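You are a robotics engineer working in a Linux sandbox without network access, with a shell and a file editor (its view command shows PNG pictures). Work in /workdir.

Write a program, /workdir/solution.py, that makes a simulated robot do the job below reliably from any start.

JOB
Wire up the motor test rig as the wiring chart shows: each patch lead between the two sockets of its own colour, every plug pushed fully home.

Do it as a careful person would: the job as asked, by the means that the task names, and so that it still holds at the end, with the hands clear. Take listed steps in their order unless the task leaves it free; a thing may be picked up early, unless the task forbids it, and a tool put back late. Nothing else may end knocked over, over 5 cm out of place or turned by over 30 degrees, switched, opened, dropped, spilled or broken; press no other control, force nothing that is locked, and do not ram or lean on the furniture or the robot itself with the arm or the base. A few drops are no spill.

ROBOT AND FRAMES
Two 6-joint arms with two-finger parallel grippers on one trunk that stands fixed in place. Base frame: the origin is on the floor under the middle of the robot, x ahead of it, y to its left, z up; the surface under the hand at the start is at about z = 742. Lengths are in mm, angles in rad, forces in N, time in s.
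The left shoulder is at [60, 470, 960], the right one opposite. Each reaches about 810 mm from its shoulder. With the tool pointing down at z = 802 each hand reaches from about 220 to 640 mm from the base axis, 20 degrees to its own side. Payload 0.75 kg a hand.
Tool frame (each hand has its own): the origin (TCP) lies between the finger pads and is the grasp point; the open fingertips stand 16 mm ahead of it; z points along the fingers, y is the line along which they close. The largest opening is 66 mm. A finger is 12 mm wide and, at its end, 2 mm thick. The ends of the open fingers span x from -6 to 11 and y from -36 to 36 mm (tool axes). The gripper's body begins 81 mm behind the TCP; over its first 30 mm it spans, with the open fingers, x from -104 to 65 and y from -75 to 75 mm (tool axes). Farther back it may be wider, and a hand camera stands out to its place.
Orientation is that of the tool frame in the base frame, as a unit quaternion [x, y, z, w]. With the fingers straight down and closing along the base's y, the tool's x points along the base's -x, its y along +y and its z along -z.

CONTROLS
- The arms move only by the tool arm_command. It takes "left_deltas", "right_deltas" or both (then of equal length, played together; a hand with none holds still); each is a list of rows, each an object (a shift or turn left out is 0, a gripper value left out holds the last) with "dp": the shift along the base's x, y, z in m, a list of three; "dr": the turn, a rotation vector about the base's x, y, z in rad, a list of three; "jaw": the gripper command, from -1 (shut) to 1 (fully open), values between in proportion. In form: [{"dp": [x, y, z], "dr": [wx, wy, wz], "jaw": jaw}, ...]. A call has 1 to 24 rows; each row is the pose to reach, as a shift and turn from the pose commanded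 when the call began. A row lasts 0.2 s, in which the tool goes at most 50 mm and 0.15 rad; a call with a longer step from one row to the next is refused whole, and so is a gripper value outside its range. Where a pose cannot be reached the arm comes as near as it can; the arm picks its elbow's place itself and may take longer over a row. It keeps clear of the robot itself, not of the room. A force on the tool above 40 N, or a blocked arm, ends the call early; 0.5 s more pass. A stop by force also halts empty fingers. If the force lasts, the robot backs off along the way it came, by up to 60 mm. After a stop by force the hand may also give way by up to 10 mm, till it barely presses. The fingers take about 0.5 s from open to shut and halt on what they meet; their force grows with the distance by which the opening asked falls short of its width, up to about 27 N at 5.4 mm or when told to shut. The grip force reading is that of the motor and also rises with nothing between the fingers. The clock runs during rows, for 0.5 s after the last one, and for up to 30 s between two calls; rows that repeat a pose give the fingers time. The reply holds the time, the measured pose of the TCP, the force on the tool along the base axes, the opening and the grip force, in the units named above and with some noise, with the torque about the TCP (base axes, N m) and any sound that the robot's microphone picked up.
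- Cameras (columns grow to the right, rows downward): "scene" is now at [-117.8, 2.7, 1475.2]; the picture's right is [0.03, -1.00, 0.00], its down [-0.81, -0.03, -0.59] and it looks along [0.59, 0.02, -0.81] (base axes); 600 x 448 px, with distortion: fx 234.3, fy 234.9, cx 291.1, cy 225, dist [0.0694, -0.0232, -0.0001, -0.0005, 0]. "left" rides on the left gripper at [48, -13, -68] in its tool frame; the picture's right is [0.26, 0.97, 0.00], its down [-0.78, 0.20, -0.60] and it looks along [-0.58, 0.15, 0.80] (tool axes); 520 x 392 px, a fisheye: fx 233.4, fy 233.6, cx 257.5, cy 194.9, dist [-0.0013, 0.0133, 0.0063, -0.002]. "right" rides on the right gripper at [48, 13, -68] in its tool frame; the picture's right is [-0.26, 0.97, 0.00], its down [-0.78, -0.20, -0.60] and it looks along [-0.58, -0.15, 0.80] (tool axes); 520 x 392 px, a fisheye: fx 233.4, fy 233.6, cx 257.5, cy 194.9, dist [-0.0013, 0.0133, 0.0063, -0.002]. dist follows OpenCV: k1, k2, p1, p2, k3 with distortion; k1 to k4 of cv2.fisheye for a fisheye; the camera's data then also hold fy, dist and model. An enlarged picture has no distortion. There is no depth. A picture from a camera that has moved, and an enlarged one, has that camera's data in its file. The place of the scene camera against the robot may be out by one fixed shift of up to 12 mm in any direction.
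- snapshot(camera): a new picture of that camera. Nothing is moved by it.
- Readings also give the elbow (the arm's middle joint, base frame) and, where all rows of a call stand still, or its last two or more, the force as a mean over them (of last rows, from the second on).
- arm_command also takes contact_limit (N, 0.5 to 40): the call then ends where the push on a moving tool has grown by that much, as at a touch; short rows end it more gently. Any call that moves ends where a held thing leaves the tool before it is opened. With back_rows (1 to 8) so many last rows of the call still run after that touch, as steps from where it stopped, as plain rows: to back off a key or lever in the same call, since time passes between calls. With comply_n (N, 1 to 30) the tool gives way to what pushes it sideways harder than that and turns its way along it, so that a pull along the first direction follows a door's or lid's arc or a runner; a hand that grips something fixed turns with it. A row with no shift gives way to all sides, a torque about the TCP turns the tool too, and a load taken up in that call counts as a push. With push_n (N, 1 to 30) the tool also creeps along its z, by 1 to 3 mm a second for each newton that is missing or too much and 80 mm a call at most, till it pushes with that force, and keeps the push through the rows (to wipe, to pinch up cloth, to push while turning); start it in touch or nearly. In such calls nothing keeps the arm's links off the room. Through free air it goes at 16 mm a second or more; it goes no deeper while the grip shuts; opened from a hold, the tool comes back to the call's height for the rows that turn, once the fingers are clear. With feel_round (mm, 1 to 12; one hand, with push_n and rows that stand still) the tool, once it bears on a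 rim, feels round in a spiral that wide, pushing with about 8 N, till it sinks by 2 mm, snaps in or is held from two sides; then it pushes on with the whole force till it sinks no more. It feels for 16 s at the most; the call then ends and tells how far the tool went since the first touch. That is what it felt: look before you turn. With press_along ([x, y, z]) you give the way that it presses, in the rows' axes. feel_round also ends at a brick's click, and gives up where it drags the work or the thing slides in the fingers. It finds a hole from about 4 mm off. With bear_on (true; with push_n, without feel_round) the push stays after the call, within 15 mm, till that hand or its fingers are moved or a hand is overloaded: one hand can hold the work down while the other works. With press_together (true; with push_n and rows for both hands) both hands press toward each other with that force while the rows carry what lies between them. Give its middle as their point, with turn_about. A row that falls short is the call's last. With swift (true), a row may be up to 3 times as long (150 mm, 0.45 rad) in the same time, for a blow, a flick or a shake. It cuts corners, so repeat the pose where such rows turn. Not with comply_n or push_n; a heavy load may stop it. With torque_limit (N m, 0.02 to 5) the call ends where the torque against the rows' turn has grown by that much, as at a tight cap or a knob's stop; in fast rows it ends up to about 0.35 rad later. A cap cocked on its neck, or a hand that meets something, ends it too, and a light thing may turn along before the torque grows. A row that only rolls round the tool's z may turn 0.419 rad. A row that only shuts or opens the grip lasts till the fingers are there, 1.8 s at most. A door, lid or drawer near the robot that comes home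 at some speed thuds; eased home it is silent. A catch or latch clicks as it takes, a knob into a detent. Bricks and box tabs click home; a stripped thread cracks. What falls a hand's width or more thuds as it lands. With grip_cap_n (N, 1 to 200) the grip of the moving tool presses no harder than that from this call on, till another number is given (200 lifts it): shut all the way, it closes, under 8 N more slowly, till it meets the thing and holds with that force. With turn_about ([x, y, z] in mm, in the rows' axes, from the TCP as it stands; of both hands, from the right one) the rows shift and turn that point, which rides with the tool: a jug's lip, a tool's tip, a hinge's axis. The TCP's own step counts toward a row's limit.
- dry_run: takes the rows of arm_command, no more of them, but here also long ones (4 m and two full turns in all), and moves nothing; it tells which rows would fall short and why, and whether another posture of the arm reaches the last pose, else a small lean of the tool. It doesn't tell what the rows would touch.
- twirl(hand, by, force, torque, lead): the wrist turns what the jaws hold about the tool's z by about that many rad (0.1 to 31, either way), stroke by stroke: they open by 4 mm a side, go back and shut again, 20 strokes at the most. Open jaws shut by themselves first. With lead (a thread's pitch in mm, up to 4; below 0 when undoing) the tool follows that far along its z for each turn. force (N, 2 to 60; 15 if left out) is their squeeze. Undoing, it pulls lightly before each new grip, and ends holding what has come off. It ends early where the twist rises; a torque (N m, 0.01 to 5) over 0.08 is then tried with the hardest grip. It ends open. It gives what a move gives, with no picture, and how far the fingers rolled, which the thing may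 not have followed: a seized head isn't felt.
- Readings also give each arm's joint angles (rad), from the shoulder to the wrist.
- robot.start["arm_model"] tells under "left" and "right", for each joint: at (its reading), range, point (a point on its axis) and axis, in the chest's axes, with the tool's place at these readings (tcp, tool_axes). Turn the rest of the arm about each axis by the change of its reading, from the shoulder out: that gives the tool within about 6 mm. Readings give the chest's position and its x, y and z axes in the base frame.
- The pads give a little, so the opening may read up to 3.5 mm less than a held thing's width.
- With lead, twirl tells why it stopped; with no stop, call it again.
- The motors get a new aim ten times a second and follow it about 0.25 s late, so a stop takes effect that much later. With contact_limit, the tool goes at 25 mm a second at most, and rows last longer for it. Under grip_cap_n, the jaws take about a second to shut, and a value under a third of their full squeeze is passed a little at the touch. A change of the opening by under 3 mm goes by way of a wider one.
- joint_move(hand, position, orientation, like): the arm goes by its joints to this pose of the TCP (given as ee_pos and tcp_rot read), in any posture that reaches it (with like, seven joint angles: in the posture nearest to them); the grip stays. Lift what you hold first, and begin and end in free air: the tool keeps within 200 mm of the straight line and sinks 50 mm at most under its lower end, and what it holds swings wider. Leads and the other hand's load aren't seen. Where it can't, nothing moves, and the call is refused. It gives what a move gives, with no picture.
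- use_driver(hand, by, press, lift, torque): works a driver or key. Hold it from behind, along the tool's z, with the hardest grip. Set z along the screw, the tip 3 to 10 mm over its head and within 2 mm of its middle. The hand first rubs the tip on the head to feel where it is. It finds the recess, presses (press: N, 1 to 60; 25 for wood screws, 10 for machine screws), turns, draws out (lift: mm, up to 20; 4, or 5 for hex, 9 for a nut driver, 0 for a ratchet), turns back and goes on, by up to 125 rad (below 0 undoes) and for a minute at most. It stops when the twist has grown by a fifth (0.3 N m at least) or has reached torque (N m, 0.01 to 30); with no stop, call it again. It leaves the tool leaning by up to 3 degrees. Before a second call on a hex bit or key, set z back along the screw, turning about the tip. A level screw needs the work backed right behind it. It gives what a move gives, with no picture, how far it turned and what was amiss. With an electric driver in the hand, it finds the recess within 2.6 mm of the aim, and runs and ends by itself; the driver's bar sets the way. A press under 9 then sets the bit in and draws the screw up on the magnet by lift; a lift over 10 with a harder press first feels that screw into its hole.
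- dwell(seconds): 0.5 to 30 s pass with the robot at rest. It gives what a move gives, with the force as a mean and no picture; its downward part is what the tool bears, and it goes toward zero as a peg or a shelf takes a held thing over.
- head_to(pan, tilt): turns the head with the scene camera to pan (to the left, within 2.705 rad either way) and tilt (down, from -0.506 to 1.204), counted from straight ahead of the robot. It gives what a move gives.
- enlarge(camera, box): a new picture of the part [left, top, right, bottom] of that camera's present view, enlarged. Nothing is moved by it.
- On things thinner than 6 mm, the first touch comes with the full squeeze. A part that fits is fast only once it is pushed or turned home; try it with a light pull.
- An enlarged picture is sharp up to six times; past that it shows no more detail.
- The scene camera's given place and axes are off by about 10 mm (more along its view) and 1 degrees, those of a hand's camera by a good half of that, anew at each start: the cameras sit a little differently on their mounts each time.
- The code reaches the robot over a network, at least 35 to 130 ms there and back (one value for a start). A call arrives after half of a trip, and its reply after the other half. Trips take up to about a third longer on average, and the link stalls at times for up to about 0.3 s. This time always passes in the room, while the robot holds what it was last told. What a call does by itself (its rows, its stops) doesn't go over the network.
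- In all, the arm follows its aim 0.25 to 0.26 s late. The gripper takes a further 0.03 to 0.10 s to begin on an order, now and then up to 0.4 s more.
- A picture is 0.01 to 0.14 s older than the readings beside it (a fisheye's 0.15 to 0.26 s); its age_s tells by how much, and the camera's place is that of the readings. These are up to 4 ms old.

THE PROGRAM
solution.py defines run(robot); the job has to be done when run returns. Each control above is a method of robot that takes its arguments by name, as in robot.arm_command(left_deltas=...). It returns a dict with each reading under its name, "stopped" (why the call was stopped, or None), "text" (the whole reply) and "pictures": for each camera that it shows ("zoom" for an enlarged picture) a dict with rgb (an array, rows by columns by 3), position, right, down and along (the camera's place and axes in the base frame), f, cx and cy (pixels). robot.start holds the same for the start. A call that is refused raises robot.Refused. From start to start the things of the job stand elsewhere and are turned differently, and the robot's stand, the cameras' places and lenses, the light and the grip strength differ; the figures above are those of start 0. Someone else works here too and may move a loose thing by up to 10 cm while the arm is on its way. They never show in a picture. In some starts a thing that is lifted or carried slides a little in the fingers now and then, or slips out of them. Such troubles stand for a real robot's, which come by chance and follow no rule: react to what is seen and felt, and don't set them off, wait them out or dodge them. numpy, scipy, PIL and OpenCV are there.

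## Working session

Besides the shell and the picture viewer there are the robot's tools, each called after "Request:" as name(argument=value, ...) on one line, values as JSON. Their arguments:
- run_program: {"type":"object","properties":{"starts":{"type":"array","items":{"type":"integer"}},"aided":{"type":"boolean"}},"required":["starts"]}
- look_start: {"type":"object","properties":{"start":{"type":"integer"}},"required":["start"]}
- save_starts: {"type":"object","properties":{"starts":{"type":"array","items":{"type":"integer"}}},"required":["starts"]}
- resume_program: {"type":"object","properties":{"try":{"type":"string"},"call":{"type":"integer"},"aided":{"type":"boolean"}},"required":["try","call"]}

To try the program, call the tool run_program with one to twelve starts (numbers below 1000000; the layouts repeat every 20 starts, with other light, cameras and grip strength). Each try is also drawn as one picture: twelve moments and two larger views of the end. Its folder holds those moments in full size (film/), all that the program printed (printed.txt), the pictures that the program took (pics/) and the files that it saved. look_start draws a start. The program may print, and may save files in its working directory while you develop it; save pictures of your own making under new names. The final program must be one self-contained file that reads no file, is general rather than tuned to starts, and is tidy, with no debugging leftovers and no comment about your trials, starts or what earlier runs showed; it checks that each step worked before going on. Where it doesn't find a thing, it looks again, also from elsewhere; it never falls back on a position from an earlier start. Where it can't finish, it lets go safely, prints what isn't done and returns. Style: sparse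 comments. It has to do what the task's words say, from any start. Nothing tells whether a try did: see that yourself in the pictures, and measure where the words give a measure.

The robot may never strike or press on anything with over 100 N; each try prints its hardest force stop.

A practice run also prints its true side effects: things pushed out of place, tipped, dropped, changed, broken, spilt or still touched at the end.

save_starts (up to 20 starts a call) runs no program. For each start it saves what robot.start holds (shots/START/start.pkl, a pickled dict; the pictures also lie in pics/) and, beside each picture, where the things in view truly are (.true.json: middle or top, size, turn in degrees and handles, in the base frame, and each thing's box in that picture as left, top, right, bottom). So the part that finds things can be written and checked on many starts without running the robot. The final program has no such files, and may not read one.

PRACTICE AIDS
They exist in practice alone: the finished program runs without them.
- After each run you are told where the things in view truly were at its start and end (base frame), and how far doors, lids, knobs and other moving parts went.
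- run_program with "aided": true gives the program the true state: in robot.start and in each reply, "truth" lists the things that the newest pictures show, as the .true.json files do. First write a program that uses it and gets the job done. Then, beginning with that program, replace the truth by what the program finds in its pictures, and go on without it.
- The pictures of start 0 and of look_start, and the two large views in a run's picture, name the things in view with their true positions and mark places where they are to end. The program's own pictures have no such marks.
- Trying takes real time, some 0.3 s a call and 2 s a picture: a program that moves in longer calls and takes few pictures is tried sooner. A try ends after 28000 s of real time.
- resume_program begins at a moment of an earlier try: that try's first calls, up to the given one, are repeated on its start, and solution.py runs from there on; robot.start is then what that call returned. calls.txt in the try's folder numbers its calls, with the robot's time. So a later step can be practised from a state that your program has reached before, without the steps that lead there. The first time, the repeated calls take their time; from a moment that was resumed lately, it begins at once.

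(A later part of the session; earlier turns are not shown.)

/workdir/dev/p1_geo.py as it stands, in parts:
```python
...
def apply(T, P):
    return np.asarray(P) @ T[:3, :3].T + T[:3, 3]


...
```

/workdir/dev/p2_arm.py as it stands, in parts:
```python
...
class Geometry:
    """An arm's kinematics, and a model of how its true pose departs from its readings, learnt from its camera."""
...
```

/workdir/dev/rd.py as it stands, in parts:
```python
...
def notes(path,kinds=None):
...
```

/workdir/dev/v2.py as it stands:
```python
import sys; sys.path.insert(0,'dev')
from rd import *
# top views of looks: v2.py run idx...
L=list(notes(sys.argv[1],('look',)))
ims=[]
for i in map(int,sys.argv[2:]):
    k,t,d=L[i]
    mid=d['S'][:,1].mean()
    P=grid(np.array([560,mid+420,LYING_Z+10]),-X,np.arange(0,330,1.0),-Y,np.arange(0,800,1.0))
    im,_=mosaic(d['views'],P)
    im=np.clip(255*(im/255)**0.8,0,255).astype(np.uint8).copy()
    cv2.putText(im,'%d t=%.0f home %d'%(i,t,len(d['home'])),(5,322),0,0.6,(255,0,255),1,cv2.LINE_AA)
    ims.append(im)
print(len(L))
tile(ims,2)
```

View /workdir/view/b.png

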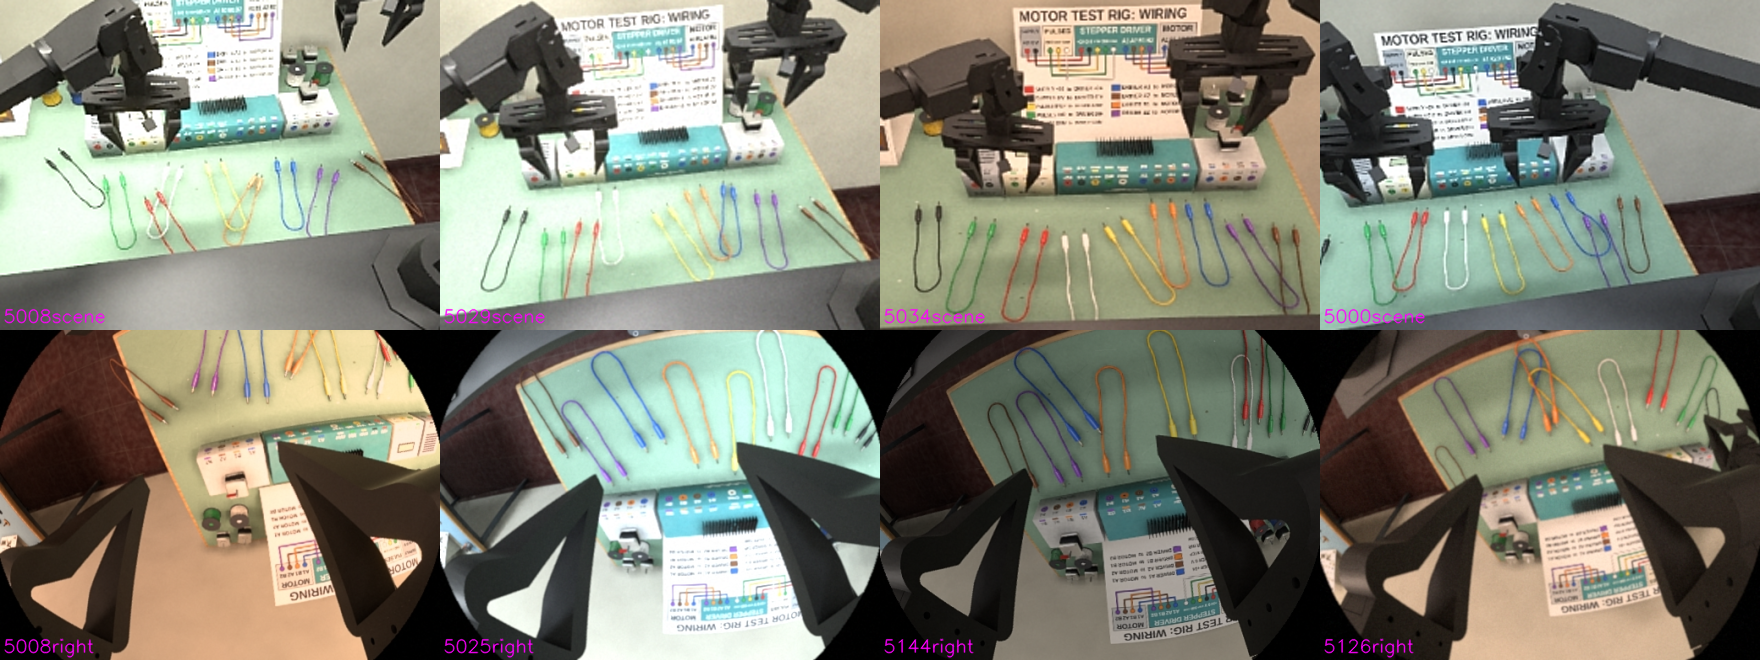

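```bash
cd /workdir && cat > dev/m4.py <<'E'
import sys; sys.path.insert(0,'dev')
from rd import *
import glob,re
s=pickle.load(open('shots/58/start.pkl','rb'))
G={h:Geometry(s,h) for h in ('left','right')}
low=[]
for p in sorted(glob.glob('runs/0*/notes.pkl')):
    r=p.split('/')[1]
    if int(r[:3])<15: continue
    for k,t,d in notes('runs/'+r,('move',)):
        w=apply(d['read'],G[d['hand']].wrist)
        if 'out of reach' in d['reply']['text'] or d['reply']['stopped']:
            print(r,t,w,d['read'][:3,3],len(d['rows']),d['reply']['stopped'],[l for l in d['reply']['text'].split('\n') if 'reach' in l], [k for k in d['reply'] if 'reach' in k])
        elif w[2]<1000: low.append(w)
low=np.array(low); i=np.argsort(low[:,0])[:30]; print(low[i])
print(G['left'].wrist)
E
python3 dev/m4.py | cut -c1-330
```

```text
015_start22 840.0 [342.58 215.35 996.03] [396.2 288.1 817.9] 23 stopped in row 9 (left hand): the held thing left the tool; the commanded pose is now the measured one [] []
015_start24 128.3 [393.42  43.1  955.5 ] [497.1 -16.2 795.4] 5 stopped in row 4 (left hand): the arm was blocked; the commanded pose is now the measured one [] []
015_start24 656.6 [ 465.03 -193.55  968.22] [ 487.8 -180.7  770.2] 7 stopped in row 7 (right hand): the force on the tool passed its limit at 40 N (the readings are from after the stop); the commanded pose is now the measured one [] []
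015_start26 868.5 [411.95  -4.3  959.28] [507.2  59.2 795.6] 5 stopped in row 3 (right hand): the arm was blocked; the commanded pose is now the measured one [] []
015_start26 1316.6 [396.58  71.3  967.64] [500.   75.3 796.8] 5 stopped in row 3 (left hand): the arm was blocked; the commanded pose is now the measured one [] []
015_start26 1364.6 [407.67 -42.7  968.85] [504.6 -22.3 795.4] 5 stopped in row 5 (right hand): the arm was blocked; the commanded pose is now the measured one [] []
015_start27 646.7 [193.97 120.87 950.58] [271.5 119.1 766.5] 2 None ["left hand out of reach, approached as far as the arm can: row 1 (row 1: the arm would meet the robot's body; short by 6.0 mm and 0.0 rad)"] ['left hand out of reach, approached as far as the arm can']
015_start27 987.7 [393.94  35.75 968.72] [497.8  36.6 798.1] 5 stopped in row 3 (left hand): the arm was blocked; the commanded pose is now the measured one [] []
015_start27 1014.0 [379.75 -42.5  970.32] [489.6 -32.4 803.8] 5 stopped in row 3 (right hand): the arm was blocked; the commanded pose is now the measured one [] []
016_start29 222.8 [425.46  36.44 970.07] [498.7 -29.7 796.4] 5 stopped in row 4 (left hand): the arm was blocked; the commanded pose is now the measured one [] []
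016_start29 678.7 [ 216.65 -268.5   965.97] [ 240.2 -256.3  768. ] 2 None ["right hand out of reach, approached as far as the arm can: row 2 (row 2: the arm would meet the robot's body; short by 4.0 mm and 0.0 rad)"] ['right hand out of reach, approached as far as the arm can']
016_start29 679.5 [ 216.55 -268.6   965.97] [ 240.1 -256.4  768. ] 2 None ["right hand out of reach, approached as far as the arm can: row 1 (row 1: the arm would meet the robot's body; short by 6.0 mm and 0.0 rad)"] ['right hand out of reach, approached as far as the arm can']
016_start30 1169.9 [391.3   78.23 970.46] [497.8  81.3 801.5] 5 stopped in row 4 (left hand): the arm was blocked; the commanded pose is now the measured one [] []
016_start30 1195.3 [406.03 -43.6  968.9 ] [505.5 -49.9 795.8] 5 stopped in row 3 (right hand): the arm was blocked; the commanded pose is now the measured one [] []
016_start44 76.7 [206.33 -32.23 955.51] [267.1 -24.3 765.4] 2 None ["left hand out of reach, approached as far as the arm can: row 1 (row 1: the arm would meet the robot's body; short by 6.0 mm and 0.0 rad)"] ['left hand out of reach, approached as far as the arm can']
016_start44 655.7 [ 271.08 -303.51 1069.18] [ 351.3 -313.   886.5] 15 stopped in row 8 (right hand): the force on the tool passed its limit at 50 N (the readings are from after the stop); the commanded pose is now the measured one [] []
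016_start44 656.9 [ 269.78 -323.   1079.14] [ 349.3 -328.9  896. ] 8 stopped in row 3 (right hand): the force on the tool passed its limit at 47 N (the readings are from after the stop); the commanded pose is now the measured one [] []
017_start32 462.0 [ 218.08 -250.23  963.62] [ 245.1 -233.7  766.4] 2 None ["right hand out of reach, approached as far as the arm can: row 2 (row 2: the arm would meet the robot's body; short by 6.0 mm and 0.0 rad)"] ['right hand out of reach, approached as far as the arm can']
017_start32 462.8 [ 217.98 -250.33  963.62] [ 245.  -233.8  766.4] 2 None ["right hand out of reach, approached as far as the arm can: row 1 (row 1: the arm would meet the robot's body; short by 4.0 mm and 0.0 rad)"] ['right hand out of reach, approached as far as the arm can']
017_start64 78.2 [205.99 -33.46 958.37] [266.1 -30.6 767.9] 2 None ["left hand out of reach, approached as far as the arm can: row 2 (row 2: the arm would meet the robot's body; short by 4.0 mm and 0.0 rad)"] ['left hand out of reach, approached as far as the arm can']
017_start64 151.9 [367.68   6.04 936.97] [497.  -48.4 794.8] 5 stopped in row 4 (left hand): the arm was blocked; the commanded pose is now the measured one [] []
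017_start64 262.4 [402.52  44.62 956.91] [498.4 -16.8 792.8] 5 stopped in row 4 (left hand): the arm was blocked; the commanded pose is now the measured one [] []
018_start41 81.3 [177.6  -73.56 946.17] [277.3 -59.  773.7] 4 None ["right hand out of reach, approached as far as the arm can: row 1 (row 1: the arm would meet the robot's body; short by 4.0 mm and 0.0 rad)"] ['right hand out of reach, approached as far as the arm can']
018_start42 357.7 [209.39  -9.64 959.54] [257.4   1.9 766. ] 2 None ["right hand out of reach, approached as far as the arm can: row 2 (row 2: the arm would meet the robot's body; short by 3.0 mm and 0.0 rad)"] ['right hand out of reach, approached as far as the arm can']
018_start43 276.0 [407.9    4.97 952.18] [509.  -52.  789.6] 5 stopped in row 4 (left hand): the arm was blocked; the commanded pose is now the measured one [] []
018_start46 447.6 [394.74  35.79 961.86] [498.5  -5.7 796.3] 5 stopped in row 4 (left hand): the arm was blocked; the commanded pose is now the measured one [] []
018_start47 788.5 [ 473.73 -292.39  997.  ] [ 507.9 -293.   800.2] 5 stopped in row 4 (right hand): the force on the tool passed its limit at 40 N (the readings are from after the stop); the commanded pose is now the measured one [] []
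018_start49 749.4 [ 217.16 -278.22  965.13] [ 241.8 -269.7  767.1] 2 None ["right hand out of reach, approached as far as the arm can: row 2 (row 2: the arm would meet the robot's body; short by 3.0 mm and 0.0 rad)"] ['right hand out of reach, approached as far as the arm can']
018_start50 905.6 [164.89  25.07 936.39] [268.3  59.5 769. ] 2 None ["left hand out of reach, approached as far as the arm can: row 2 (row 2: the arm would meet the robot's body; short by 4.0 mm and 0.0 rad)"] ['left hand out of reach, approached as far as the arm can']
022_start51 894.5 [389.21  81.24 970.89] [495.2  78.7 801.6] 5 stopped in row 4 (left hand): the arm was blocked; the commanded pose is now the measured one [] []
022_start51 919.6 [408.91 -79.65 967.16] [504.4 -84.7 791.8] 5 stopped in row 4 (right hand): the arm was blocked; the commanded pose is now the measured one [] []
022_start51 944.8 [389.52  83.18 969.65] [495.2  79.  800.2] 5 stopped in row 4 (left hand): the arm was blocked; the commanded pose is now the measured one [] []
022_start51 972.6 [387.45  83.26 967.67] [494.2  78.7 798.9] 5 stopped in row 4 (left hand): the arm was blocked; the commanded pose is now the measured one [] []
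022_start51 998.5 [388.71  83.3  969.15] [495.8  78.7 800.6] 5 stopped in row 5 (left hand): the arm was blocked; the commanded pose is now the measured one [] []
022_start51 1023.8 [387.77  80.58 968.39] [494.1  78.6 799.3] 5 stopped in row 4 (left hand): the arm was blocked; the commanded pose is now the measured one [] []
022_start52 626.6 [ 215.47 -152.4   966.28] [ 239.7 -134.8  768.8] 2 None ["right hand out of reach, approached as far as the arm can: row 2 (row 2: the arm would meet the robot's body; short by 6.0 mm and 0.0 rad)"] ['right hand out of reach, approached as far as the arm can']
022_start52 627.4 [ 215.47 -152.1   966.18] [ 239.7 -134.5  768.7] 2 None ["right hand out of reach, approached as far as the arm can: row 1 (row 1: the arm would meet the robot's body; short by 5.0 mm and 0.0 rad)"] ['right hand out of reach, approached as far as the arm can']
022_start56 789.7 [ 474.34 -244.75  995.33] [ 508.9 -246.   798.6] 5 stopped in row 5 (right hand): the force on the tool passed its limit at 40 N (the readings are from after the stop); the commanded pose is now the measured one [] []
022_start58 302.6 [401.52  37.38 971.35] [502.6  41.  799.1] 5 stopped in row 5 (left hand): the arm was blocked; the commanded pose is now the measured one [] []
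022_start58 1024.8 [ 173.28 -102.22  945.48] [277.9 -87.1 776. ] 16 None ["right hand out of reach, approached as far as the arm can: row 1 (row 1: the arm would meet the robot's body; short by 4.0 mm and 0.0 rad)"] ['right hand out of reach, approached as far as the arm can']
022_start59 161.8 [398.16  26.32 953.15] [504.6 -37.4 796.6] 5 stopped in row 4 (left hand): the arm was blocked; the commanded pose is now the measured one [] []
022_start66 367.9 [382.19  96.7  916.2 ] [473.1 209.4 778.6] 3 stopped in row 3 (left hand): the arm was blocked (hand on something outside); the commanded pose is now the measured one [] []
022_start84 300.3 [397.63  45.4  954.99] [496.6 -16.5 792.9] 5 stopped in row 4 (left hand): the arm was blocked; the commanded pose is now the measured one [] []
022_start84 767.6 [ 217.28 -236.57  963.99] [ 243.4 -222.   766.5] 2 None ["right hand out of reach, approached as far as the arm can: row 1 (row 1: the arm would meet the robot's body; short by 4.0 mm and 0.0 rad)"] ['right hand out of reach, approached as far as the arm can']
[[ 160.06   87.96  975.72]
 [ 161.68   27.26  975.5 ]
 [ 163.17   89.93  976.64]
 [ 171.86  -72.12  975.2 ]
 [ 173.59 -101.59  937.16]
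 [ 175.14   65.33  973.2 ]
 [ 175.25   62.93  937.28]
 [ 177.78 -100.74  975.38]
 [ 179.47   44.64  975.03]
 [ 179.89  -35.33  935.87]
 [ 180.63  -72.86  940.37]
 [ 180.9  -111.89  935.8 ]
 [ 181.    -82.94  935.04]
 [ 181.04  -29.62  974.47]
 [ 181.04   42.74  938.4 ]
 [ 181.09  -29.33  974.75]
 [ 181.26   32.89  947.29]
 [ 181.43    2.88  935.42]
 [ 181.55   84.57  937.19]
 [ 181.56 -111.7   976.39]
 [ 181.87  -85.49  976.3 ]
 [ 182.71    5.17  973.95]
 [ 182.8     6.03  975.1 ]
 [ 182.96   87.21  936.09]
 [ 183.61   86.45  937.9 ]
 [ 184.27 -102.36  974.88]
 [ 184.43    4.68  972.89]
 [ 184.6    10.2   975.09]
 [ 184.86    7.48  937.93]
 [ 185.21  -13.59  973.24]]
[   0.     -0.04 -199.75]
```

```bash
cd /workdir && python3 dev/f2.py runs/022_start5[1-79] runs/022_start66 runs/022_start68 runs/022_start84 | cut -c1-200
```

```text
runs/022_start51 27 steps, 15 clean
   58.8 == tug yellow 0 [345. 37.] [-100. 0.] left 22 plug [463. 40.] to [363. 38.] tz2.4 [tug grip 2.1 tip z 2.4] [tugged 2.1 [-99.32 -0.06 7.13] [ 3]
   171.8 == tug red 0 [336. 185.] [-92. 38.] left 30 plug [434. 158.] to [339. 189.] tz2.2 [tug grip 1.8 tip z 2.3] [tugged 1.5 [-91.51 37.6 6.34] [ 3.]
   391.6 red L5 t30 c0.8 (349 169 -89) hv0.93 tz1.6 |0.91 d1(-2 -1) |0.98 OK17
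   484.3 yellow L7 t22 c0.9 (382 -2 -81) hv0.92 tz1.1 |0.96 d6(1 -1) |0.94 OK17
   536.1 == tug orange 0 [ 333. -100.] [-100. 0.] right 30 plug [442. -99.] to [ 342. -100.] tz3.4 [tug grip 1.8 tip z 3.4] [tugged 1.8 [-99.47 1.27 7.24] [ 3.]
   573.5 blue R14 t30 c0.3 (453 -190 -7) hv0.93 tz2.3 |0.93 NOSOCK d1(-2 -2) |0.93 NOSOCK OK17
   876.9 == again 6 1.3000000000000025 0.0 left tz35.5 STOP:blocked d15(0 0)
   902.4 == again 11 1.2000000000000024 0.0 right tz34.4 STOP:blocked d16(0 1)
   927.2 == again 6 1.0000000000000022 0.0 left tz35.5 STOP:blocked d16(-0 -0)
   952.7 == again 6 1.1000000000000023 0.0 left tz34.3 STOP:blocked d16(-0 0)
   980.7 == again 6 1.1000000000000023 0.0 left tz35.4 STOP:blocked d16(1 0)
   1006.2 == again 6 1.1000000000000023 0.0 left tz34.1 STOP:blocked d16(0 -0)
runs/022_start52 24 steps, 17 clean
   56.0 == tug green 0 [346. 329.] [-120. -50.] left 15 plug [487. 315.] to [365. 304.] tz2.4 [tug grip 2.4 tip z 2.5] [tugged 2.4 [-119.5 -48.77 5.23] [ ]
   166.4 == tug white 0 [323. 94.] [-92. -38.] left 30 plug [421. 121.] to [326. 90.] tz1.4 [tug grip 2.2 tip z 1.3] [tugged 2.0 [-92.08 -39.54 6.36] [ ]
   353.9 == tug blue 0 [ 282. -143.] [-49. 49.] right 30 plug [ 407. -148.] to [ 350. -135.] tz-0.9 [tug grip 2.6 tip z -0.9] [tugged 2.6 [-51.64 46.98 5.01] [-1]
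   423.2 == tug blue 0 [ 303. -130.] [-65. 27.] right 30 plug [ 421. -141.] to [ 354. -129.] tz-0.7 [tug grip 2.2 tip z -0.7] [tugged 2.2 [-63.32 26.18 7.26] [ 4]
   456.1 purple R17 t30 c0.8 (496 -201 -14) hv0.92 tz-0.4 |0.98 d2(1 -3) |0.98 OK18
   503.5 == tug orange 0 [317. -69.] [-65. 27.] right 30 plug [434. -77.] to [367. -67.] tz-0.9 [tug grip 2.0 tip z -0.9] [tugged 2.0 [-65.69 28.49 6.22] [ 4]
   607.4 == tug blue 1 [ 330. -210.] [-92. 92.] right 8 plug [ 426. -129.] to [ 362. -134.] tz-1.8 [tug grip 2.4 tip z -1.4] [HELD BACK [-19.36 16.6 -1.55] True] [tugged 2.4 [-72.84 75.42 7.53] [-1] [
runs/022_start53 20 steps, 14 clean
   55.7 == tug yellow 0 [291. -38.] [-65. -27.] right 22 plug [400. -41.] to [334. -47.] tz-0.5 [tug grip 2.1 tip z -0.4] [tugged 2.1 [-65.02 -26.45 6.18] [ ]
   90.8 white L4 t30 c0.2 (452 64 3) hv0.90 tz1.1 |0.95 d0(-1 -1) |0.98 OK16
   138.4 white R9 t30 c1.7 (454 21 -9) hv0.82 tz-0.3 |0.86 d2(2 -1) |0.86 OK17
   481.1 == tug orange 0 [ 307. -160.] [-70. 0.] right 30 plug [ 417. -159.] to [ 347. -160.] tz-1.8 [tug grip 2.1 tip z -1.6] [tugged 1.8 [-69.74 0.04 6.77] [ 4.]
   583.4 purple R13 t38 c1.3 (396 -299 3) hv0.97 tz-1.1 |1.00 d0(2 -1) |1.00 OK16
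   736.1 brown R16 t15 c1.8 (490 -431 -16) hv0.93 tz-2.2 |0.88 d3(-1 -1) |0.88 OK17
runs/022_start54 24 steps, 18 clean
   60.5 == tug green 0 [302. 218.] [-70. 0.] left 30 plug [418. 201.] to [349. 208.] tz2.2 [tug grip 1.6 tip z 2.5] [tugged 1.4 [-69.96 -0.27 3.74] [ 3]
   175.4 == tug yellow 0 [285. -95.] [-37. -15.] right 30 plug [400. -46.] to [364. -62.] tz-0.4 [tug grip 1.6 tip z -0.4] [tugged 1.6 [-36.95 -14.43 8.48] [ ]
   251.7 white R9 t15 c2.1 (396 -12 -53) hv0.47 h6
   537.7 == tug orange 0 [ 358. -142.] [-130. 0.] right 30 plug [ 459. -145.] to [ 329. -143.] tz-0.7 [tug grip 1.4 tip z -0.7] [tugged 1.3 [-131.98 2.67 7.85] [ 4]
   713.9 == tug orange 1 [ 271. -187.] [-40. 0.] right 30 plug [ 356. -183.] to [ 316. -184.] tz-0.8 [tug grip 1.6 tip z -1.1] [tugged 1.6 [-38.98 0.83 5.93] [ 2.]
   853.0 == tug brown 1 [ 387. -369.] [-92. 38.] right 30 plug [ 399. -421.] to [ 339. -361.] tz-0.4 [tug grip 1.4 tip z -0.3] [tugged 1.4 [-91.93 39.41 6.62] [ 3] [no tug brown 1]
runs/022_start55 23 steps, 16 clean
   57.6 == tug yellow 0 [327. -41.] [-100. 0.] right 22 plug [411. -53.] to [312. -45.] tz-1.6 [tug grip 1.8 tip z -1.4] [tugged 1.8 [-100.44 1.3 6.11] [ 4.]
   168.8 == tug red 0 [290. 145.] [-65. 27.] left 30 plug [403. 114.] to [336. 135.] tz1.2 [tug grip 1.5 tip z 1.4] [tugged 1.2 [-64.14 25.5 5.25] [ 4.]
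   202.6 == tug red 0 [269. 48.] [-38. 92.] left 22 plug [379. 10.] to [314. 58.] tz1.2 [tug grip 1.5 tip z 1.2] [tugged 1.5 [-39.63 89.47 7.12] [ 2]
   274.6 green L8 t30 c3.2 (446 225 13) hv0.92 tz0.8 |0.91 d1(-3 2) |0.89 OK17
   546.2 == tug blue 0 [ 275. -201.] [-37. 15.] right 30 plug [ 382. -224.] to [ 344. -214.] tz-1.7 [tug grip 1.5 tip z -1.7] [tugged 1.2 [-38.18 16.05 6.8 ] [ 4]
   715.7 blue R10 t30 c0.5 (358 -203 -7) hv0.97 tz-1.1 |0.95 OK17 [search blue 368.54745147248366 -25]
   755.2 == tug blue 4 [ 319. -166.] [-49. 49.] right 30 plug [ 369. -258.] to [ 331. -200.] tz-1.6 [tug grip 1.8 tip z -1.6] [tugged 1.5 [-49.56 50.42 3.57] [-0]
runs/022_start56 22 steps, 16 clean
   56.9 == tug yellow 0 [275. 5.] [-40. 0.] left 22 plug [393. 6.] to [353. 6.] tz-0.9 [tug grip 1.8 tip z -1.0] [tugged 1.8 [-40.58 -0.48 6.44] [ 4]
   168.6 == tug red 0 [381. 198.] [-120. -50.] left 30 plug [426. 205.] to [304. 165.] tz-0.3 [tug grip 1.8 tip z -0.3] [tugged 2.0 [-121.83 -48.67 4.9 ] []
   467.3 yellow L7 t30 c0.7 (370 -29 -75) hv0.92 tz-1.3 |0.93 OK17 [no tug orange 0]
   507.0 == tug orange 0 [372. -77.] [-120. 50.] right 30 plug [ 462. -161.] to [359. -90.] tz3.2 [tug grip 1.8 tip z 3.4] [tugged 1.8 [-120.44 49.4 6.72] [ 4]
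   762.9 brown R16 t8 c2.7 (392 -342 30) hv0.90 tz-0.1 |0.86 STOP:force d16(-0 0) dr0.69 x-1 z-1 p+3
   796.8 == again 16 1.5000000000000027 0.387642935077831 right tz35.1 OK17
runs/022_start57 20 steps, 17 clean
   57.9 == tug yellow 0 [298. -68.] [-70. 0.] right 30 plug [408. -73.] to [338. -70.] tz0.8 [tug grip 1.6 tip z 0.6] [tugged 1.4 [-70.8 1.19 7.3 ] [ 3.8]
   432.4 yellow L3 t30 c1.2 (369 -127 -61) hv0.93 tz0.8 |0.98 OK16 [no tug orange 0]
   506.3 == tug orange 0 [ 293. -202.] [ -50. -120.] right 8 plug [ 409. -189.] to [ 327. -242.] tz0.1 [tug grip 2.2 tip z 0.1] [tugged 2.2 [ -50.58 -120.64 5.84] ]
runs/022_start59 30 steps, 14 clean
   56.6 == tug yellow 0 [291. -8.] [-65. -27.] left 15 plug [400. -6.] to [333. -14.] tz0.9 [tug grip 2.1 tip z 0.9] [tugged 2.1 [-65.95 -27.59 5.12] [-]
   130.6 white L9 t30 c2.6 (432 24 -30) hv0.71 tz0.3 dr0.64 x-1 z+1 p+4 |0.82 STOP:blocked OK16
   170.6 == tug green 0 [360. 215.] [-130. 0.] left 30 plug [458. 244.] to [332. 225.] tz0.5 [tug grip 1.6 tip z 0.6] [tugged 1.6 [-128.15 -0.6 5.49] [ 4]
   316.2 == tug black 4 [412. 263.] [-92. 38.] left 30 plug [541. 320.] to [461. 306.] tz0.3 [tug grip 1.4 tip z 0.4] [tugged 1.4 [-90.5 37.54 7.69] [ 3.]
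   343.8 black L6 t30 c0.7 (460 309 26) hv0.88 tz-0.1 |0.97 d1(-2 0) |0.92 OK16
   546.8 == tug orange 0 [ 301. -152.] [-70. 0.] right 30 plug [ 408. -130.] to [ 339. -140.] tz0.7 [tug grip 1.6 tip z 0.7] [tugged 1.6 [-69.67 1.03 6.26] [ 4.]
   761.2 brown R16 t30 c1.0 (450 -395 -57) hv0.89 tz-0.0 GAP10.6 |0.86 OK16 [no tug purple 1] [no tug purple 1]
   796.2 purple R13 t30 c0.4 (440 -324 -60) hv0.72 [covered]
   808.1 == tug purple 3 [ 401. -293.] [-92. 38.] right 30 plug [ 424. -333.] to [ 348. -277.] tz1.5 [tug grip 1.4 tip z 1.7] [tugged 0.7 [-91.34 37.02 5.64] [ 3] [no tug purple 1]
   834.9 purple R13 t30 c0.6 (337 -320 -89) hv0.95 tz-0.3 |0.93 OK16 [no tug purple 1]
   874.6 purple R17 t15 c2.3 (416 -293 -64) hv0.84 [covered] [no tug purple 3]
   885.7 purple R17 t15 c3.8 (416 -293 -64) hv0.84 [covered] [no tug purple 4]
   896.7 purple R17 t15 c5.4 (416 -293 -64) hv0.82 [covered] [no tug purple 5]
   907.6 purple R17 t15 c6.8 (416 -293 -64) hv0.85 [covered]
   918.5 == tug purple 6 [ 357. -128.] [28. 28.] right 30 plug [ 416. -293.] to [ 412. -274.] tz-0.5 [tug grip 1.2 tip z -0.1] [tugged 1.2 [29.54 26.57 4.85] [-2.] [no tug purple 1]
   979.7 == again 14 0.6000000000000019 0.2119239046340493 right tz34.1 d16(1 0)
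runs/022_start66 29 steps, 18 clean
   58.5 == tug yellow 0 [ 327. -116.] [-70. 0.] right 15 plug [426. -69.] to [363. -90.] tz0.0 [tug grip 1.9 tip z 0.2] [tugged 1.9 [-68.89 0.85 6.2 ] [ 2.]
   85.4 == tug yellow 0 [ 408. -128.] [-100. 0.] right 15 plug [ 448. -106.] to [ 353. -124.] tz-0.1 [tug grip 1.6 tip z 0.1] [tugged 1.6 [-98.18 0.59 6.2 ] [ 3.]
   191.3 == tug red 0 [291. 144.] [-65. 27.] left 30 plug [393. 104.] to [328. 130.] tz-0.6 [tug grip 1.5 tip z -0.4] [tugged 1.5 [-63.93 26.53 6.52] [ 3]
   336.3 black L6 t45 c2.2 (493 244 54) hv0.48
   352.1 black L6 t45 c4.7 (493 244 54) hv0.66 [HELD BACK [ 8.19 17.98 -9.24] Fals] [HELD BACK [ 6.19 16.38 -5.34] Fals] [HELD BACK [ 5.89 14.98 -2.84] Fals] STOP:blocked [HELD BACK [ 11.14 26.6 -10.4
   377.8 == tug black 6 [418. 136.] [-120. 50.] left 30 plug [494. 245.] to [428. 215.] tz0.1 [tug grip 1.3 tip z -0.0] [tugged 1.2 [-115.56 50.38 7.59] [ ]
   559.3 yellow R3 t22 c10.9 (453 -127 20) hv0.97 tz-1.0 [no seat] [put down (array([330. , 51.95]), n]
   694.2 orange R12 t30 c0.9 (407 -150 -64) hv0.76 [HELD BACK [ 0.67 -6.22 -11.67] Tru] tz9.8
   751.9 == tug orange 1 [ 332. -218.] [ 0. -40.] right 30 plug [406. -75.] to [ 391. -108.] tz-0.3 [tug grip 1.3 tip z -0.3] [tugged 1.2 [ 0.2 -39.75 5.78] [ 3.]
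   899.9 == tug brown 4 [ 439. -475.] [-120. 50.] right 8 plug [ 556. -472.] to [ 433. -453.] tz-1.6 [tug grip 2.2 tip z -1.5] [tugged 2.2 [-119.72 48.35 5.67] [ ]
   989.0 == again 1 1.7000000000000028 0.0 left tz34.6 d16(-0 1)
runs/022_start68 34 steps, 12 clean
   55.2 == tug yellow 0 [ 350. -112.] [-120. 50.] right 22 plug [ 451. -103.] to [328. -86.] tz1.4 [tug grip 1.6 tip z 1.5] [tugged 1.6 [-119.86 48.87 6.13] [ ]
   93.8 == tug yellow 0 [ 364. -139.] [-65. 27.] right 30 plug [ 425. -145.] to [ 358. -130.] tz1.8 [tug grip 1.6 tip z 1.8] [tugged 1.6 [-64.61 26.64 6.61] [ 5]
   167.4 white R9 t30 c0.3 (486 -48 -7) hv0.81 tz0.5 |0.90 OK16 [no tug red 0]
   205.9 green L2 t30 c0.8 (443 114 8) hv0.93 tz0.8 |0.94 OK16 [no tug red 0]
   241.0 green L8 t30 c10.8 (440 159 25) hv0.88 tz0.4 [no seat] [put down (array([330. , 20.26]), n] [no tug red 0]
   268.7 green R8 t22 c1.0 (326 47 60) hv0.98 tz0.2 |0.79 OK18 [no tug red 1]
   307.9 red R5 t30 c0.8 (399 13 73) hv0.74 [covered] [no tug red 3]
   322.3 red R5 t30 c3.3 (399 13 73) hv0.74 [covered]
   336.8 == tug red 4 [ 352. -143.] [-15. -37.] right 15 plug [400. 13.] to [387. -25.] tz1.9 [tug grip 0.0 tip z 3.0] [tugged 0.0 [1.72 3.12 3.03] [-4.69]
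   476.1 == tug black 4 [416. 108.] [-120. -50.] left 30 plug [482. 195.] to [387. 118.] tz-0.6 [tug grip 1.4 tip z -0.6] [tugged 1.4 [-118.59 -48.28 4.54] []
   505.2 black L6 t30 c10.6 (445 150 35) hv0.73 tz1.8 GAP10.5 [HELD BACK [-10.08 -5.25 -6.13] Tru]
   709.2 == tug orange 1 [ 290. -179.] [-65. 27.] right 30 plug [ 389. -225.] to [ 325. -196.] tz0.6 [tug grip 1.6 tip z 0.6] [tugged 1.4 [-65.91 26.13 5.34] [ 2]
   775.0 yellow R3 t30 c5.4 (373 -146 -22) hv0.88 tz0.5 [no seat] [put down (array([330. , 20.26]), n]
   800.2 yellow L3 t30 c1.8 (331 -3 6) hv0.79 tz1.7 |0.87 x+1 z-1 p-5 OK16 [no tug orange 1]
   836.5 orange L12 t30 c11.5 (339 -52 -107) hv0.90 tz-0.8 GAP10.5 [no seat] [put down (array([330. , -99.74]), ] [no tug orange 1]
   869.7 orange R12 t22 c1.8 (329 -104 -61) hv0.95 tz-0.1 |0.90 OK18 [no tug orange 4]
   907.0 brown R11 t30 c2.3 (408 -490 32) hv0.95 tz-0.0 |0.93 OK16 [no tug orange 5]
   941.7 == tug brown 1 [ 412. -444.] [-120. 50.] right 30 plug [ 426. -487.] to [ 332. -415.] tz-0.4 [tug grip 1.4 tip z -0.5] [tugged 1.4 [-120.78 50.58 6.22] [ ] [no tug orange 6]
   973.0 brown R16 t15 c1.8 (302 -432 -100) hv0.93 tz0.3 |0.85 OK18 [no tug orange 7]
   1012.1 == again 10 0.6000000000000019 0.0 right tz34.5 d16(1 1) [no tug orange 8]
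   1037.7 == again 9 0.5000000000000018 0.0 right tz35.5 d17(1 1) [no tug orange 9] [no tug orange 10] [no tug orange 11] [no tug orange 12] [no tug orange 13]
   1063.4 == again 12 0 0.3 right tz34.7 [put down (array([ 330. , -479.74])]
runs/022_start84 24 steps, 13 clean
   56.9 == tug yellow 0 [319. -68.] [-70. 0.] right 22 plug [436. -55.] to [366. -61.] tz2.1 [tug grip 1.8 tip z 2.1] [tugged 1.8 [-71.2 -2.31 5.22] [ 5.]
   172.5 == tug red 0 [328. 45.] [-100. 0.] left 22 plug [426. 68.] to [329. 54.] tz-0.2 [tug grip 2.1 tip z -0.4] [tugged 2.1 [-101.18 -2.43 7.18] [ ]
   211.5 green L2 t30 c0.8 (448 188 6) hv0.93 tz-0.3 |1.00 d1(-2 -0) |0.98 OK17
   259.1 green L8 t30 c2.2 (453 244 37) hv0.95 tz-0.5 |0.95 d2(-3 1) |0.98 STOP:blocked OK18
   347.1 black L6 t30 c1.2 (462 366 36) hv0.80 tz-0.4 |0.82 d1(-2 2) |0.88 OK18
   475.1 yellow L3 t30 c1.2 (365 -58 7) hv0.95 tz-0.1 |1.00 OK18 [search yellow 353.2856160209273 -7]
   525.2 == tug yellow 4 [368. 79.] [-15. 37.] left 30 plug [353. -73.] to [354. -36.] tz-0.4 [tug grip 1.2 tip z 0.6] [tugged 1.2 [-16.19 34.04 6.96] [ 4]
   551.0 yellow L7 t30 c3.6 (349 6 -101) hv0.90 tz-0.4 GAP10.5 |0.98 d4(1 -1) |0.98 OK18
   606.7 == tug orange 0 [ 350. -174.] [-120. 50.] right 30 plug [ 481. -195.] to [ 357. -163.] tz2.5 [tug grip 1.2 tip z 2.4] [tugged 1.2 [-119.13 49.64 7.52] [ ]
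   645.0 == tug brown 0 [ 367. -347.] [-130. 0.] right 8 plug [ 484. -359.] to [ 354. -351.] tz1.2 [tug grip 2.4 tip z 1.2] [tugged 2.4 [-130.25 -0.35 4.92] [ ]
   749.4 == tug blue 1 [ 321. -264.] [-92. 38.] right 8 plug [ 402. -238.] to [ 313. -238.] tz0.7 [tug grip 2.1 tip z 1.2] [HELD BACK [-14.99 5.06 -1.92] True] [tugged 2.1 [-62.08 26.92 7.89] [ 2] [HE
```

```bash
cd /workdir && awk '$1>860' runs/022_start51/log.txt | cut -c1-190; echo; awk '$1>770 && $1<800' runs/022_start56/log.txt | cut -c1-190; echo;  awk '$1>350 && $1<380' runs/022_start66/log.txt | cut -c1-190; cat dev/g6.py
```

```text
 862.9 entry [-4.13 -0.48 -0.23]
 866.5   press 11 0 [12.17  0.55  0.55] [ 0.53 -0.58  0.13] [-10.54  -0.95  -1.11] 
 868.1   press 16 0 [17.28  0.81  0.35] [ 0.08 -0.72  0.48] [-23.75  -5.4   -0.72] SNAP
 870.1   press 2 0 [17.13  0.92  0.26] [-0.14  0.05  0.15] [-9.4 -6.6  2.9] SNAP
 876.9 stands 4:0.6 9:0.6 2:0.5 8:0.8 1:0.7 6:1.3 0:0.5 5:0.6 3:0.4 7:0.4 14:0.7 10:0.5 13:0.7 17:0.3 16:0.7 11:1.2 15:0.4 12:0.2 proud [6, 11]
 876.9 order []
 876.9 == again 6 1.3000000000000025 0.0 left
 884.0   settle [-0.81 -0.6  -0.5 ]
 886.0 down miss [ 0.81 -0.22 -1.03] tip z 35.5 [-4.8  5.3  1.6]
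 888.0 shut 10.2 [ 2.38 -0.15  0.33] [-5.47  5.3   2.39]
 890.0   press 11 0 [15.1   0.44 -0.31] [ 0.71  0.14 -0.53] [-20.82   7.83   3.52] 
 891.6   press 16 0 [15.2   0.75 -0.41] [ 0.71  0.14 -0.53] [-21.3    3.09   1.53] 
 893.2   press 21 0 [15.22  1.38 -0.51] [ 0.8   0.03 -0.39] [-27.51   4.32   0.55] 
 893.2 STOP stopped in row 4 (left hand): the arm was blocked; the commanded pose is now the measured one
 894.5   press 26 0 [15.   -0.06  0.33] [ 0.88  0.05 -0.73] [-30.37   3.9   -0.79] 
 895.7   press 2 0 [15.15  0.45  0.34] [-0.07 -0.22  0.34] [ 0.6 -6.3 -0.8] 
 902.4 stands 4:0.6 9:0.6 2:0.5 8:0.7 1:0.7 6:0.3 0:0.5 5:0.4 3:0.4 7:0.7 14:0.8 10:0.5 13:0.7 17:0.2 16:0.7 11:1.2 15:0.2 12:0.2 proud [11]
 902.4 order []
 902.4 == again 11 1.2000000000000024 0.0 right
 909.2   settle [1.69 0.03 0.71]
 911.2 down miss [ 1.04  0.47 -2.15] tip z 34.4 [-4.9 -6.4  1.8]
 913.2 shut 9.9 [ 2.77  1.49 -1.34] [-6.85 -6.2   2.18]
 915.2   press 11 0 [15.33  0.4  -0.38] [-0.42 -0.01  0.24] [-22.38  -8.89   5.07] 
 916.8   press 16 0 [15.31  0.39 -0.46] [-0.42 -0.02  0.23] [-21.19  -2.39  -2.32] 
 918.4   press 21 0 [15.52  0.24 -0.48] [-0.39 -0.01  0.13] [-23.55   0.26  -2.37] 
 918.4 STOP stopped in row 4 (right hand): the arm was blocked; the commanded pose is now the measured one
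 919.6   press 26 0 [15.87 -0.03  0.99] [-0.58 -0.37  0.44] [-22.83   4.15  -4.73] 
 920.8   press 2 0 [16.11  0.16  0.62] [-0.14 -0.14  0.08] [-9.5 -4.9  7.6] 
 927.2 stands 4:0.7 9:0.6 2:0.5 8:0.7 1:0.7 6:1.0 0:0.5 5:0.4 3:0.6 7:0.7 14:0.7 10:0.5 13:0.8 17:0.3 16:0.9 11:0.7 15:0.3 12:0.3 proud [6]
 927.2 order []
 927.2 == again 6 1.0000000000000022 0.0 left
 934.4   settle [-2.47 -0.25 -0.59]
 936.4 down miss [ 1.11  0.57 -1.02] tip z 35.5 [-4.1  4.4  1.6]
 938.3 shut 10.2 [ 1.89  0.64 -0.23] [-5.27  5.04  0.69]
 940.3   press 11 0 [15.48  0.12 -0.33] [ 0.36  0.05 -0.5 ] [-20.39   6.38   1.89] 
 941.9   press 16 0 [15.69  0.66 -0.53] [ 0.31  0.05 -0.28] [-22.37   4.08   1.1 ] 
 943.5   press 21 0 [15.91  0.73 -0.63] [ 0.44 -0.1  -0.36] [-28.46   4.17   1.29] 
 943.5 STOP stopped in row 4 (left hand): the arm was blocked; the commanded pose is now the measured one
 944.8   press 26 0 [15.62 -0.38 -0.36] [ 0.44 -0.09 -0.36] [-29.85   2.    -1.6 ] 
 946.0   press 2 0 [15.65 -0.19 -0.43] [-0.06 -0.11 -0.25] [ 1.7 -5.1 -3.3] 
 952.7 stands 4:0.6 9:0.6 2:0.5 8:0.7 1:0.6 6:1.1 0:0.5 5:0.6 3:0.4 7:0.6 14:0.7 10:0.5 13:0.7 17:0.3 16:0.7 11:0.7 15:0.3 12:0.2 proud [6]
 952.7 order []
 952.7 == again 6 1.1000000000000023 0.0 left
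 959.8   settle [-0.28 -1.28 -0.67]
 961.0   settle [-1.75 -2.33 -0.52]
 962.2   settle [-1.3  -0.92 -1.07]
 964.1 down miss [ 0.24  1.01 -2.28] tip z 34.3 [-4.9  5.3  2.2]
 966.1 shut 9.9 [ 1.06  0.75 -1.89] [-1.7   2.05  1.41]
 968.1   press 11 0 [15.44  0.26 -0.34] [ 0.08 -0.1  -0.33] [-18.43   4.99   2.59] 
 969.7   press 16 0 [15.72  0.26 -0.43] [ 0.25  0.01 -0.52] [-22.35   4.26   1.37] 
 971.3   press 21 0 [15.84  0.51 -0.43] [ 0.17 -0.13 -0.18] [-27.84   4.8    2.92] 
 971.3 STOP stopped in row 4 (left hand): the arm was blocked; the commanded pose is now the measured one
 972.6   press 26 0 [15.51 -0.73  0.03] [ 0.48 -0.12 -0.46] [-32.52   5.1    2.25] 
 973.8   press 2 0 [15.57 -0.48  0.04] [-0.08 -0.26 -0.13] [ 2.  -5.9 -2.5] 
 980.7 stands 4:0.7 9:0.6 2:0.5 8:0.7 1:0.6 6:1.1 0:0.5 5:0.6 3:0.4 7:0.6 14:0.7 10:0.5 13:0.8 17:0.3 16:0.7 11:0.7 15:0.3 12:0.2 proud [6]
 980.7 order []
 980.7 == again 6 1.1000000000000023 0.0 left
 987.9   settle [-0.84 -0.79 -0.03]
 989.9 down miss [ 0.97 -0.95 -1.15] tip z 35.4 [-3.9  4.8  2.2]
 991.9 shut 10.2 [ 2.47 -0.39 -0.55] [-4.16  2.96  1.93]
 993.9   press 11 0 [15.13  0.85 -0.68] [ 0.33  0.15 -0.38] [-21.57   8.6    3.85] 
 995.4   press 16 0 [15.31  1.22 -0.8 ] [ 0.41  0.16 -0.24] [-26.7    8.62   4.11] 
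 997.0   press 21 0 [15.77  1.45 -0.5 ] [ 0.42  0.01 -0.24] [-28.01   5.18   4.63] 
 997.0 STOP stopped in row 5 (left hand): the arm was blocked; the commanded pose is now the measured one
 998.5   press 26 0 [15.69  0.51  0.34] [ 0.56 -0.09 -0.32] [-33.56   7.59   2.98] 
 999.6   press 2 0 [15.75  0.71  0.28] [ 0.07 -0.11 -0.21] [ 1.6 -6.2  1.6] 
1006.2 stands 4:0.6 9:0.6 2:0.5 8:0.7 1:0.6 6:1.1 0:0.5 5:0.6 3:0.4 7:0.7 14:0.7 10:0.5 13:0.8 17:0.3 16:0.7 11:0.5 15:0.3 12:0.2 proud [6]
1006.2 order []
1006.2 == again 6 1.1000000000000023 0.0 left
1013.4   settle [ 1.24 -0.55 -0.7 ]
1015.4 down miss [-0.26 -0.34 -2.41] tip z 34.1 [-3.5  5.7  2.5]
1017.4 shut 10.2 [ 0.73  0.01 -1.62] [-5.54  5.08  2.6 ]
1019.4   press 11 0 [15.36  0.4  -0.42] [ 0.33  0.02 -0.38] [-18.86   6.14   2.9 ] 
1021.0   press 16 0 [15.55  0.93 -0.63] [ 0.25  0.02 -0.05] [-25.66   7.06   4.52] 
1022.5   press 21 0 [15.85  0.9  -0.74] [ 0.72  0.03 -0.51] [-33.42   9.66   4.27] 
1022.5 STOP stopped in row 4 (left hand): the arm was blocked; the commanded pose is now the measured one
1023.8   press 26 0 [15.63  0.03  0.03] [ 0.67  0.04 -0.3 ] [-28.88   2.86  -1.57] 
1025.0   press 2 0 [15.75  0.1  -0.01] [ 0.15 -0.14 -0.54] [ 2.1 -7.1 -1.6] 
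1031.9 stands 4:0.6 9:0.5 2:0.5 8:0.7 1:0.7 6:0.9 0:0.5 5:0.6 3:0.6 7:0.7 14:0.7 10:0.5 13:0.8 17:0.3 16:0.7 11:0.7 15:0.3 12:0.2 proud []
1031.9 order []

 771.4 down miss [ 1.42  2.12 -0.06] tip z -0.1 [-2.4 -2.7  2.3]
 773.4 shut 9.9 [4.34 3.08 1.07] [-2.53 -1.96  1.47]
 774.4 drawn share 0.80 [ 0.74 -0.25 -0.36] [-0.   -0.14  0.07] q [ 0.41  0.35  2.27  0.03  0.34 -0.15]
 774.4 overlaid 0.01
 778.5 held share 0.86 [-0.04  0.07  0.14] [-0.    0.02  0.16] q [ 0.56  0.53  1.73 -0.13  0.73  0.64]
 778.5 socket [ 0.    1.22 -0.16] [0.94 0.61]
 782.6 entry [-4.61 -0.21 -0.73]
 786.3   press 11 0 [10.61 -0.58  2.06] [ 0.2  -0.79 -0.08] [-8.84  0.64 -7.33] 
 787.9   press 16 0 [16.44 -0.9   0.26] [-0.26 -0.45  0.48] [-25.63  -4.07   1.16] 
 787.9 STOP stopped in row 5 (right hand): the force on the tool passed its limit at 40 N (the readings are from after the stop); the commanded pose is now the measured one
 789.7   press 21 0 [16.31  0.03  0.38] [-0.48 -0.22  0.36] [-38.22  -7.17   3.47] 
 790.9   press 2 0 [16.31 -0.14  0.27] [-0.47 -0.22  0.24] [-5.4 -1.2  4.1] 
 790.9 drawn share 0.69 [-0.62 -0.01 -0.84] [-0.    2.52 -0.18] q [ 0.5   0.63  1.55 -0.12  0.81  0.55]
 796.8 stands 4:-0.2 9:-0.1 2:-0.3 8:-0.1 5:-0.2 0:-0.5 1:-0.1 6:0.0 3:-0.6 7:-0.1 15:-0.4 12:-0.3 10:-0.1 14:-0.5 13:-0.2 17:-0.4 16:1.5 proud [16]
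 796.8 == again 16 1.5000000000000027 0.387642935077831 right

 352.1 look brown 2 [1.9]
 352.1 stands 9:0.2 4:0.1 2:0.0 8:0.2 1:0.9 proud []
 352.1 order ['black', 'red', 'blue', 'yellow', 'purple', 'orange', 'brown']
 352.1 == way black cost 4.7 [493.01 243.84] 54 to 6 -11.0 left 45
 362.6 hover black share 0.66 h -0.5 shift [ 1.04  1.11 -0.46] [ 1.27 -0.93  0.1 ] q [ 0.87  0.83  1.41 -0.83  1.27  2.14]
 362.6   room [19.18  0.    5.    1.5 ]
 364.2 HELD BACK [ 8.19 17.98 -9.24] False
 364.2   settle [  7.16  -4.36 -20.21]
 365.4 HELD BACK [ 6.19 16.38 -5.34] False
 365.4   settle [  8.11  -5.01 -15.7 ]
 366.6 HELD BACK [ 5.89 14.98 -2.84] False
 366.6   settle [  9.02  -4.4  -13.05]
 366.6 STOP stopped in row 3 (left hand): the arm was blocked (hand on something outside); the commanded pose is now the measured one
 370.3 HELD BACK [ 11.14  26.6  -10.47] True
 370.3 down miss [-11.19 -26.48   8.51] tip z 8.5 [-17.3  -0.9  21.1]
 377.8 look brown 2 [1.89]
 377.8 look black 1 [1.49]
 377.8 stands 9:0.3 4:0.1 2:-0.2 8:0.2 1:1.7 proud [1]
 377.8 order ['black', 'red', 'blue', 'yellow', 'purple', 'orange', 'brown']
 377.8 == tug black 6 [418. 136.] [-120.   50.] left 30 plug [494. 245.] to [428. 215.]
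import sys; sys.path.insert(0,'dev')
from rd import *
# close view of the sockets in the last look: g6.py run[:idx] ...
ims=[]
for a in sys.argv[1:]:
    run,*i=a.split(':'); d=list(notes('runs/'+run,('look',)))[int(i[0]) if i else -1][2]
    S=d['S']; mid=S[:,1].mean()
    P=grid(np.array([S[0,0]+20,S[0,1]+20,SOCKET_Z]),-X,np.arange(0,90,0.4),-Y,np.arange(0,640,0.4))
    im,_=mosaic(d['views'],P)
    im=np.clip(255*(im/255)**0.8,0,255).astype(np.uint8).copy()
    for k,s in enumerate(S):
        st=d['stands'].get(k) or [np.nan]
        cv2.putText(im,'%.1f'%st[-1],(int((S[0,1]+20-s[1])/0.4)-14,14),0,0.5,(255,0,255),1,cv2.LINE_AA)
    cv2.putText(im,a,(5,220),0,0.6,(255,0,255),1,cv2.LINE_AA)
    ims.append(im)
tile(ims,1)
```

```bash
cd /workdir && python3 dev/g6.py 022_start51 022_start52 022_start53 022_start54 022_start55 022_start56 && cp view/b.png view/c.png && python3 dev/g6.py 022_start57 022_start59 022_start66 022_start68 022_start84 && cp view/b.png view/d.png; python3 dev/f2.py -a runs/022_start68 | tail -14 | cut -c1-170; python3 dev/v2.py runs/022_start68 24 27 30 32 33 34
```

```text
   709.2 == tug orange 1 [ 290. -179.] [-65. 27.] right 30 plug [ 389. -225.] to [ 325. -196.] tz0.6 [tug grip 1.6 tip z 0.6] [tugged 1.4 [-65.91 26.13 5.34] [ 2]
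   740.5 yellow R7 t30 c1.0 (353 -97 -14) hv0.85 tz0.2 |0.98 OK17
   775.0 yellow R3 t30 c5.4 (373 -146 -22) hv0.88 tz0.5 [no seat] [put down (array([330. , 20.26]), n]
   800.2 yellow L3 t30 c1.8 (331 -3 6) hv0.79 tz1.7 |0.87 x+1 z-1 p-5 OK16 [no tug orange 1]
   836.5 orange L12 t30 c11.5 (339 -52 -107) hv0.90 tz-0.8 GAP10.5 [no seat] [put down (array([330. , -99.74]), ] [no tug orange 1]
   869.7 orange R12 t22 c1.8 (329 -104 -61) hv0.95 tz-0.1 |0.90 OK18 [no tug orange 4]
   907.0 brown R11 t30 c2.3 (408 -490 32) hv0.95 tz-0.0 |0.93 OK16 [no tug orange 5]
   941.7 == tug brown 1 [ 412. -444.] [-120. 50.] right 30 plug [ 426. -487.] to [ 332. -415.] tz-0.4 [tug grip 1.4 tip z -0.5] [tugged 1.4 [-120.78 50.58 6.22] [ ] [no t
   973.0 brown R16 t15 c1.8 (302 -432 -100) hv0.93 tz0.3 |0.85 OK18 [no tug orange 7]
   1012.1 == again 10 0.6000000000000019 0.0 right tz34.5 d16(1 1) [no tug orange 8]
   1037.7 == again 9 0.5000000000000018 0.0 right tz35.5 d17(1 1) [no tug orange 9] [no tug orange 10] [no tug orange 11] [no tug orange 12] [no tug orange 13]
   1063.4 == again 12 0 0.3 right tz34.7 [put down (array([ 330. , -479.74])]
   1096.3 orange R15 t15 c2.7 (420 -202 36) hv1.00 tz-0.7 |0.89 OK19
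   1130.0 orange R12 t8 c3.0 (330 -523 10) hv0.94 tz-0.8 GAP10.5 |0.88 OK19
40
```

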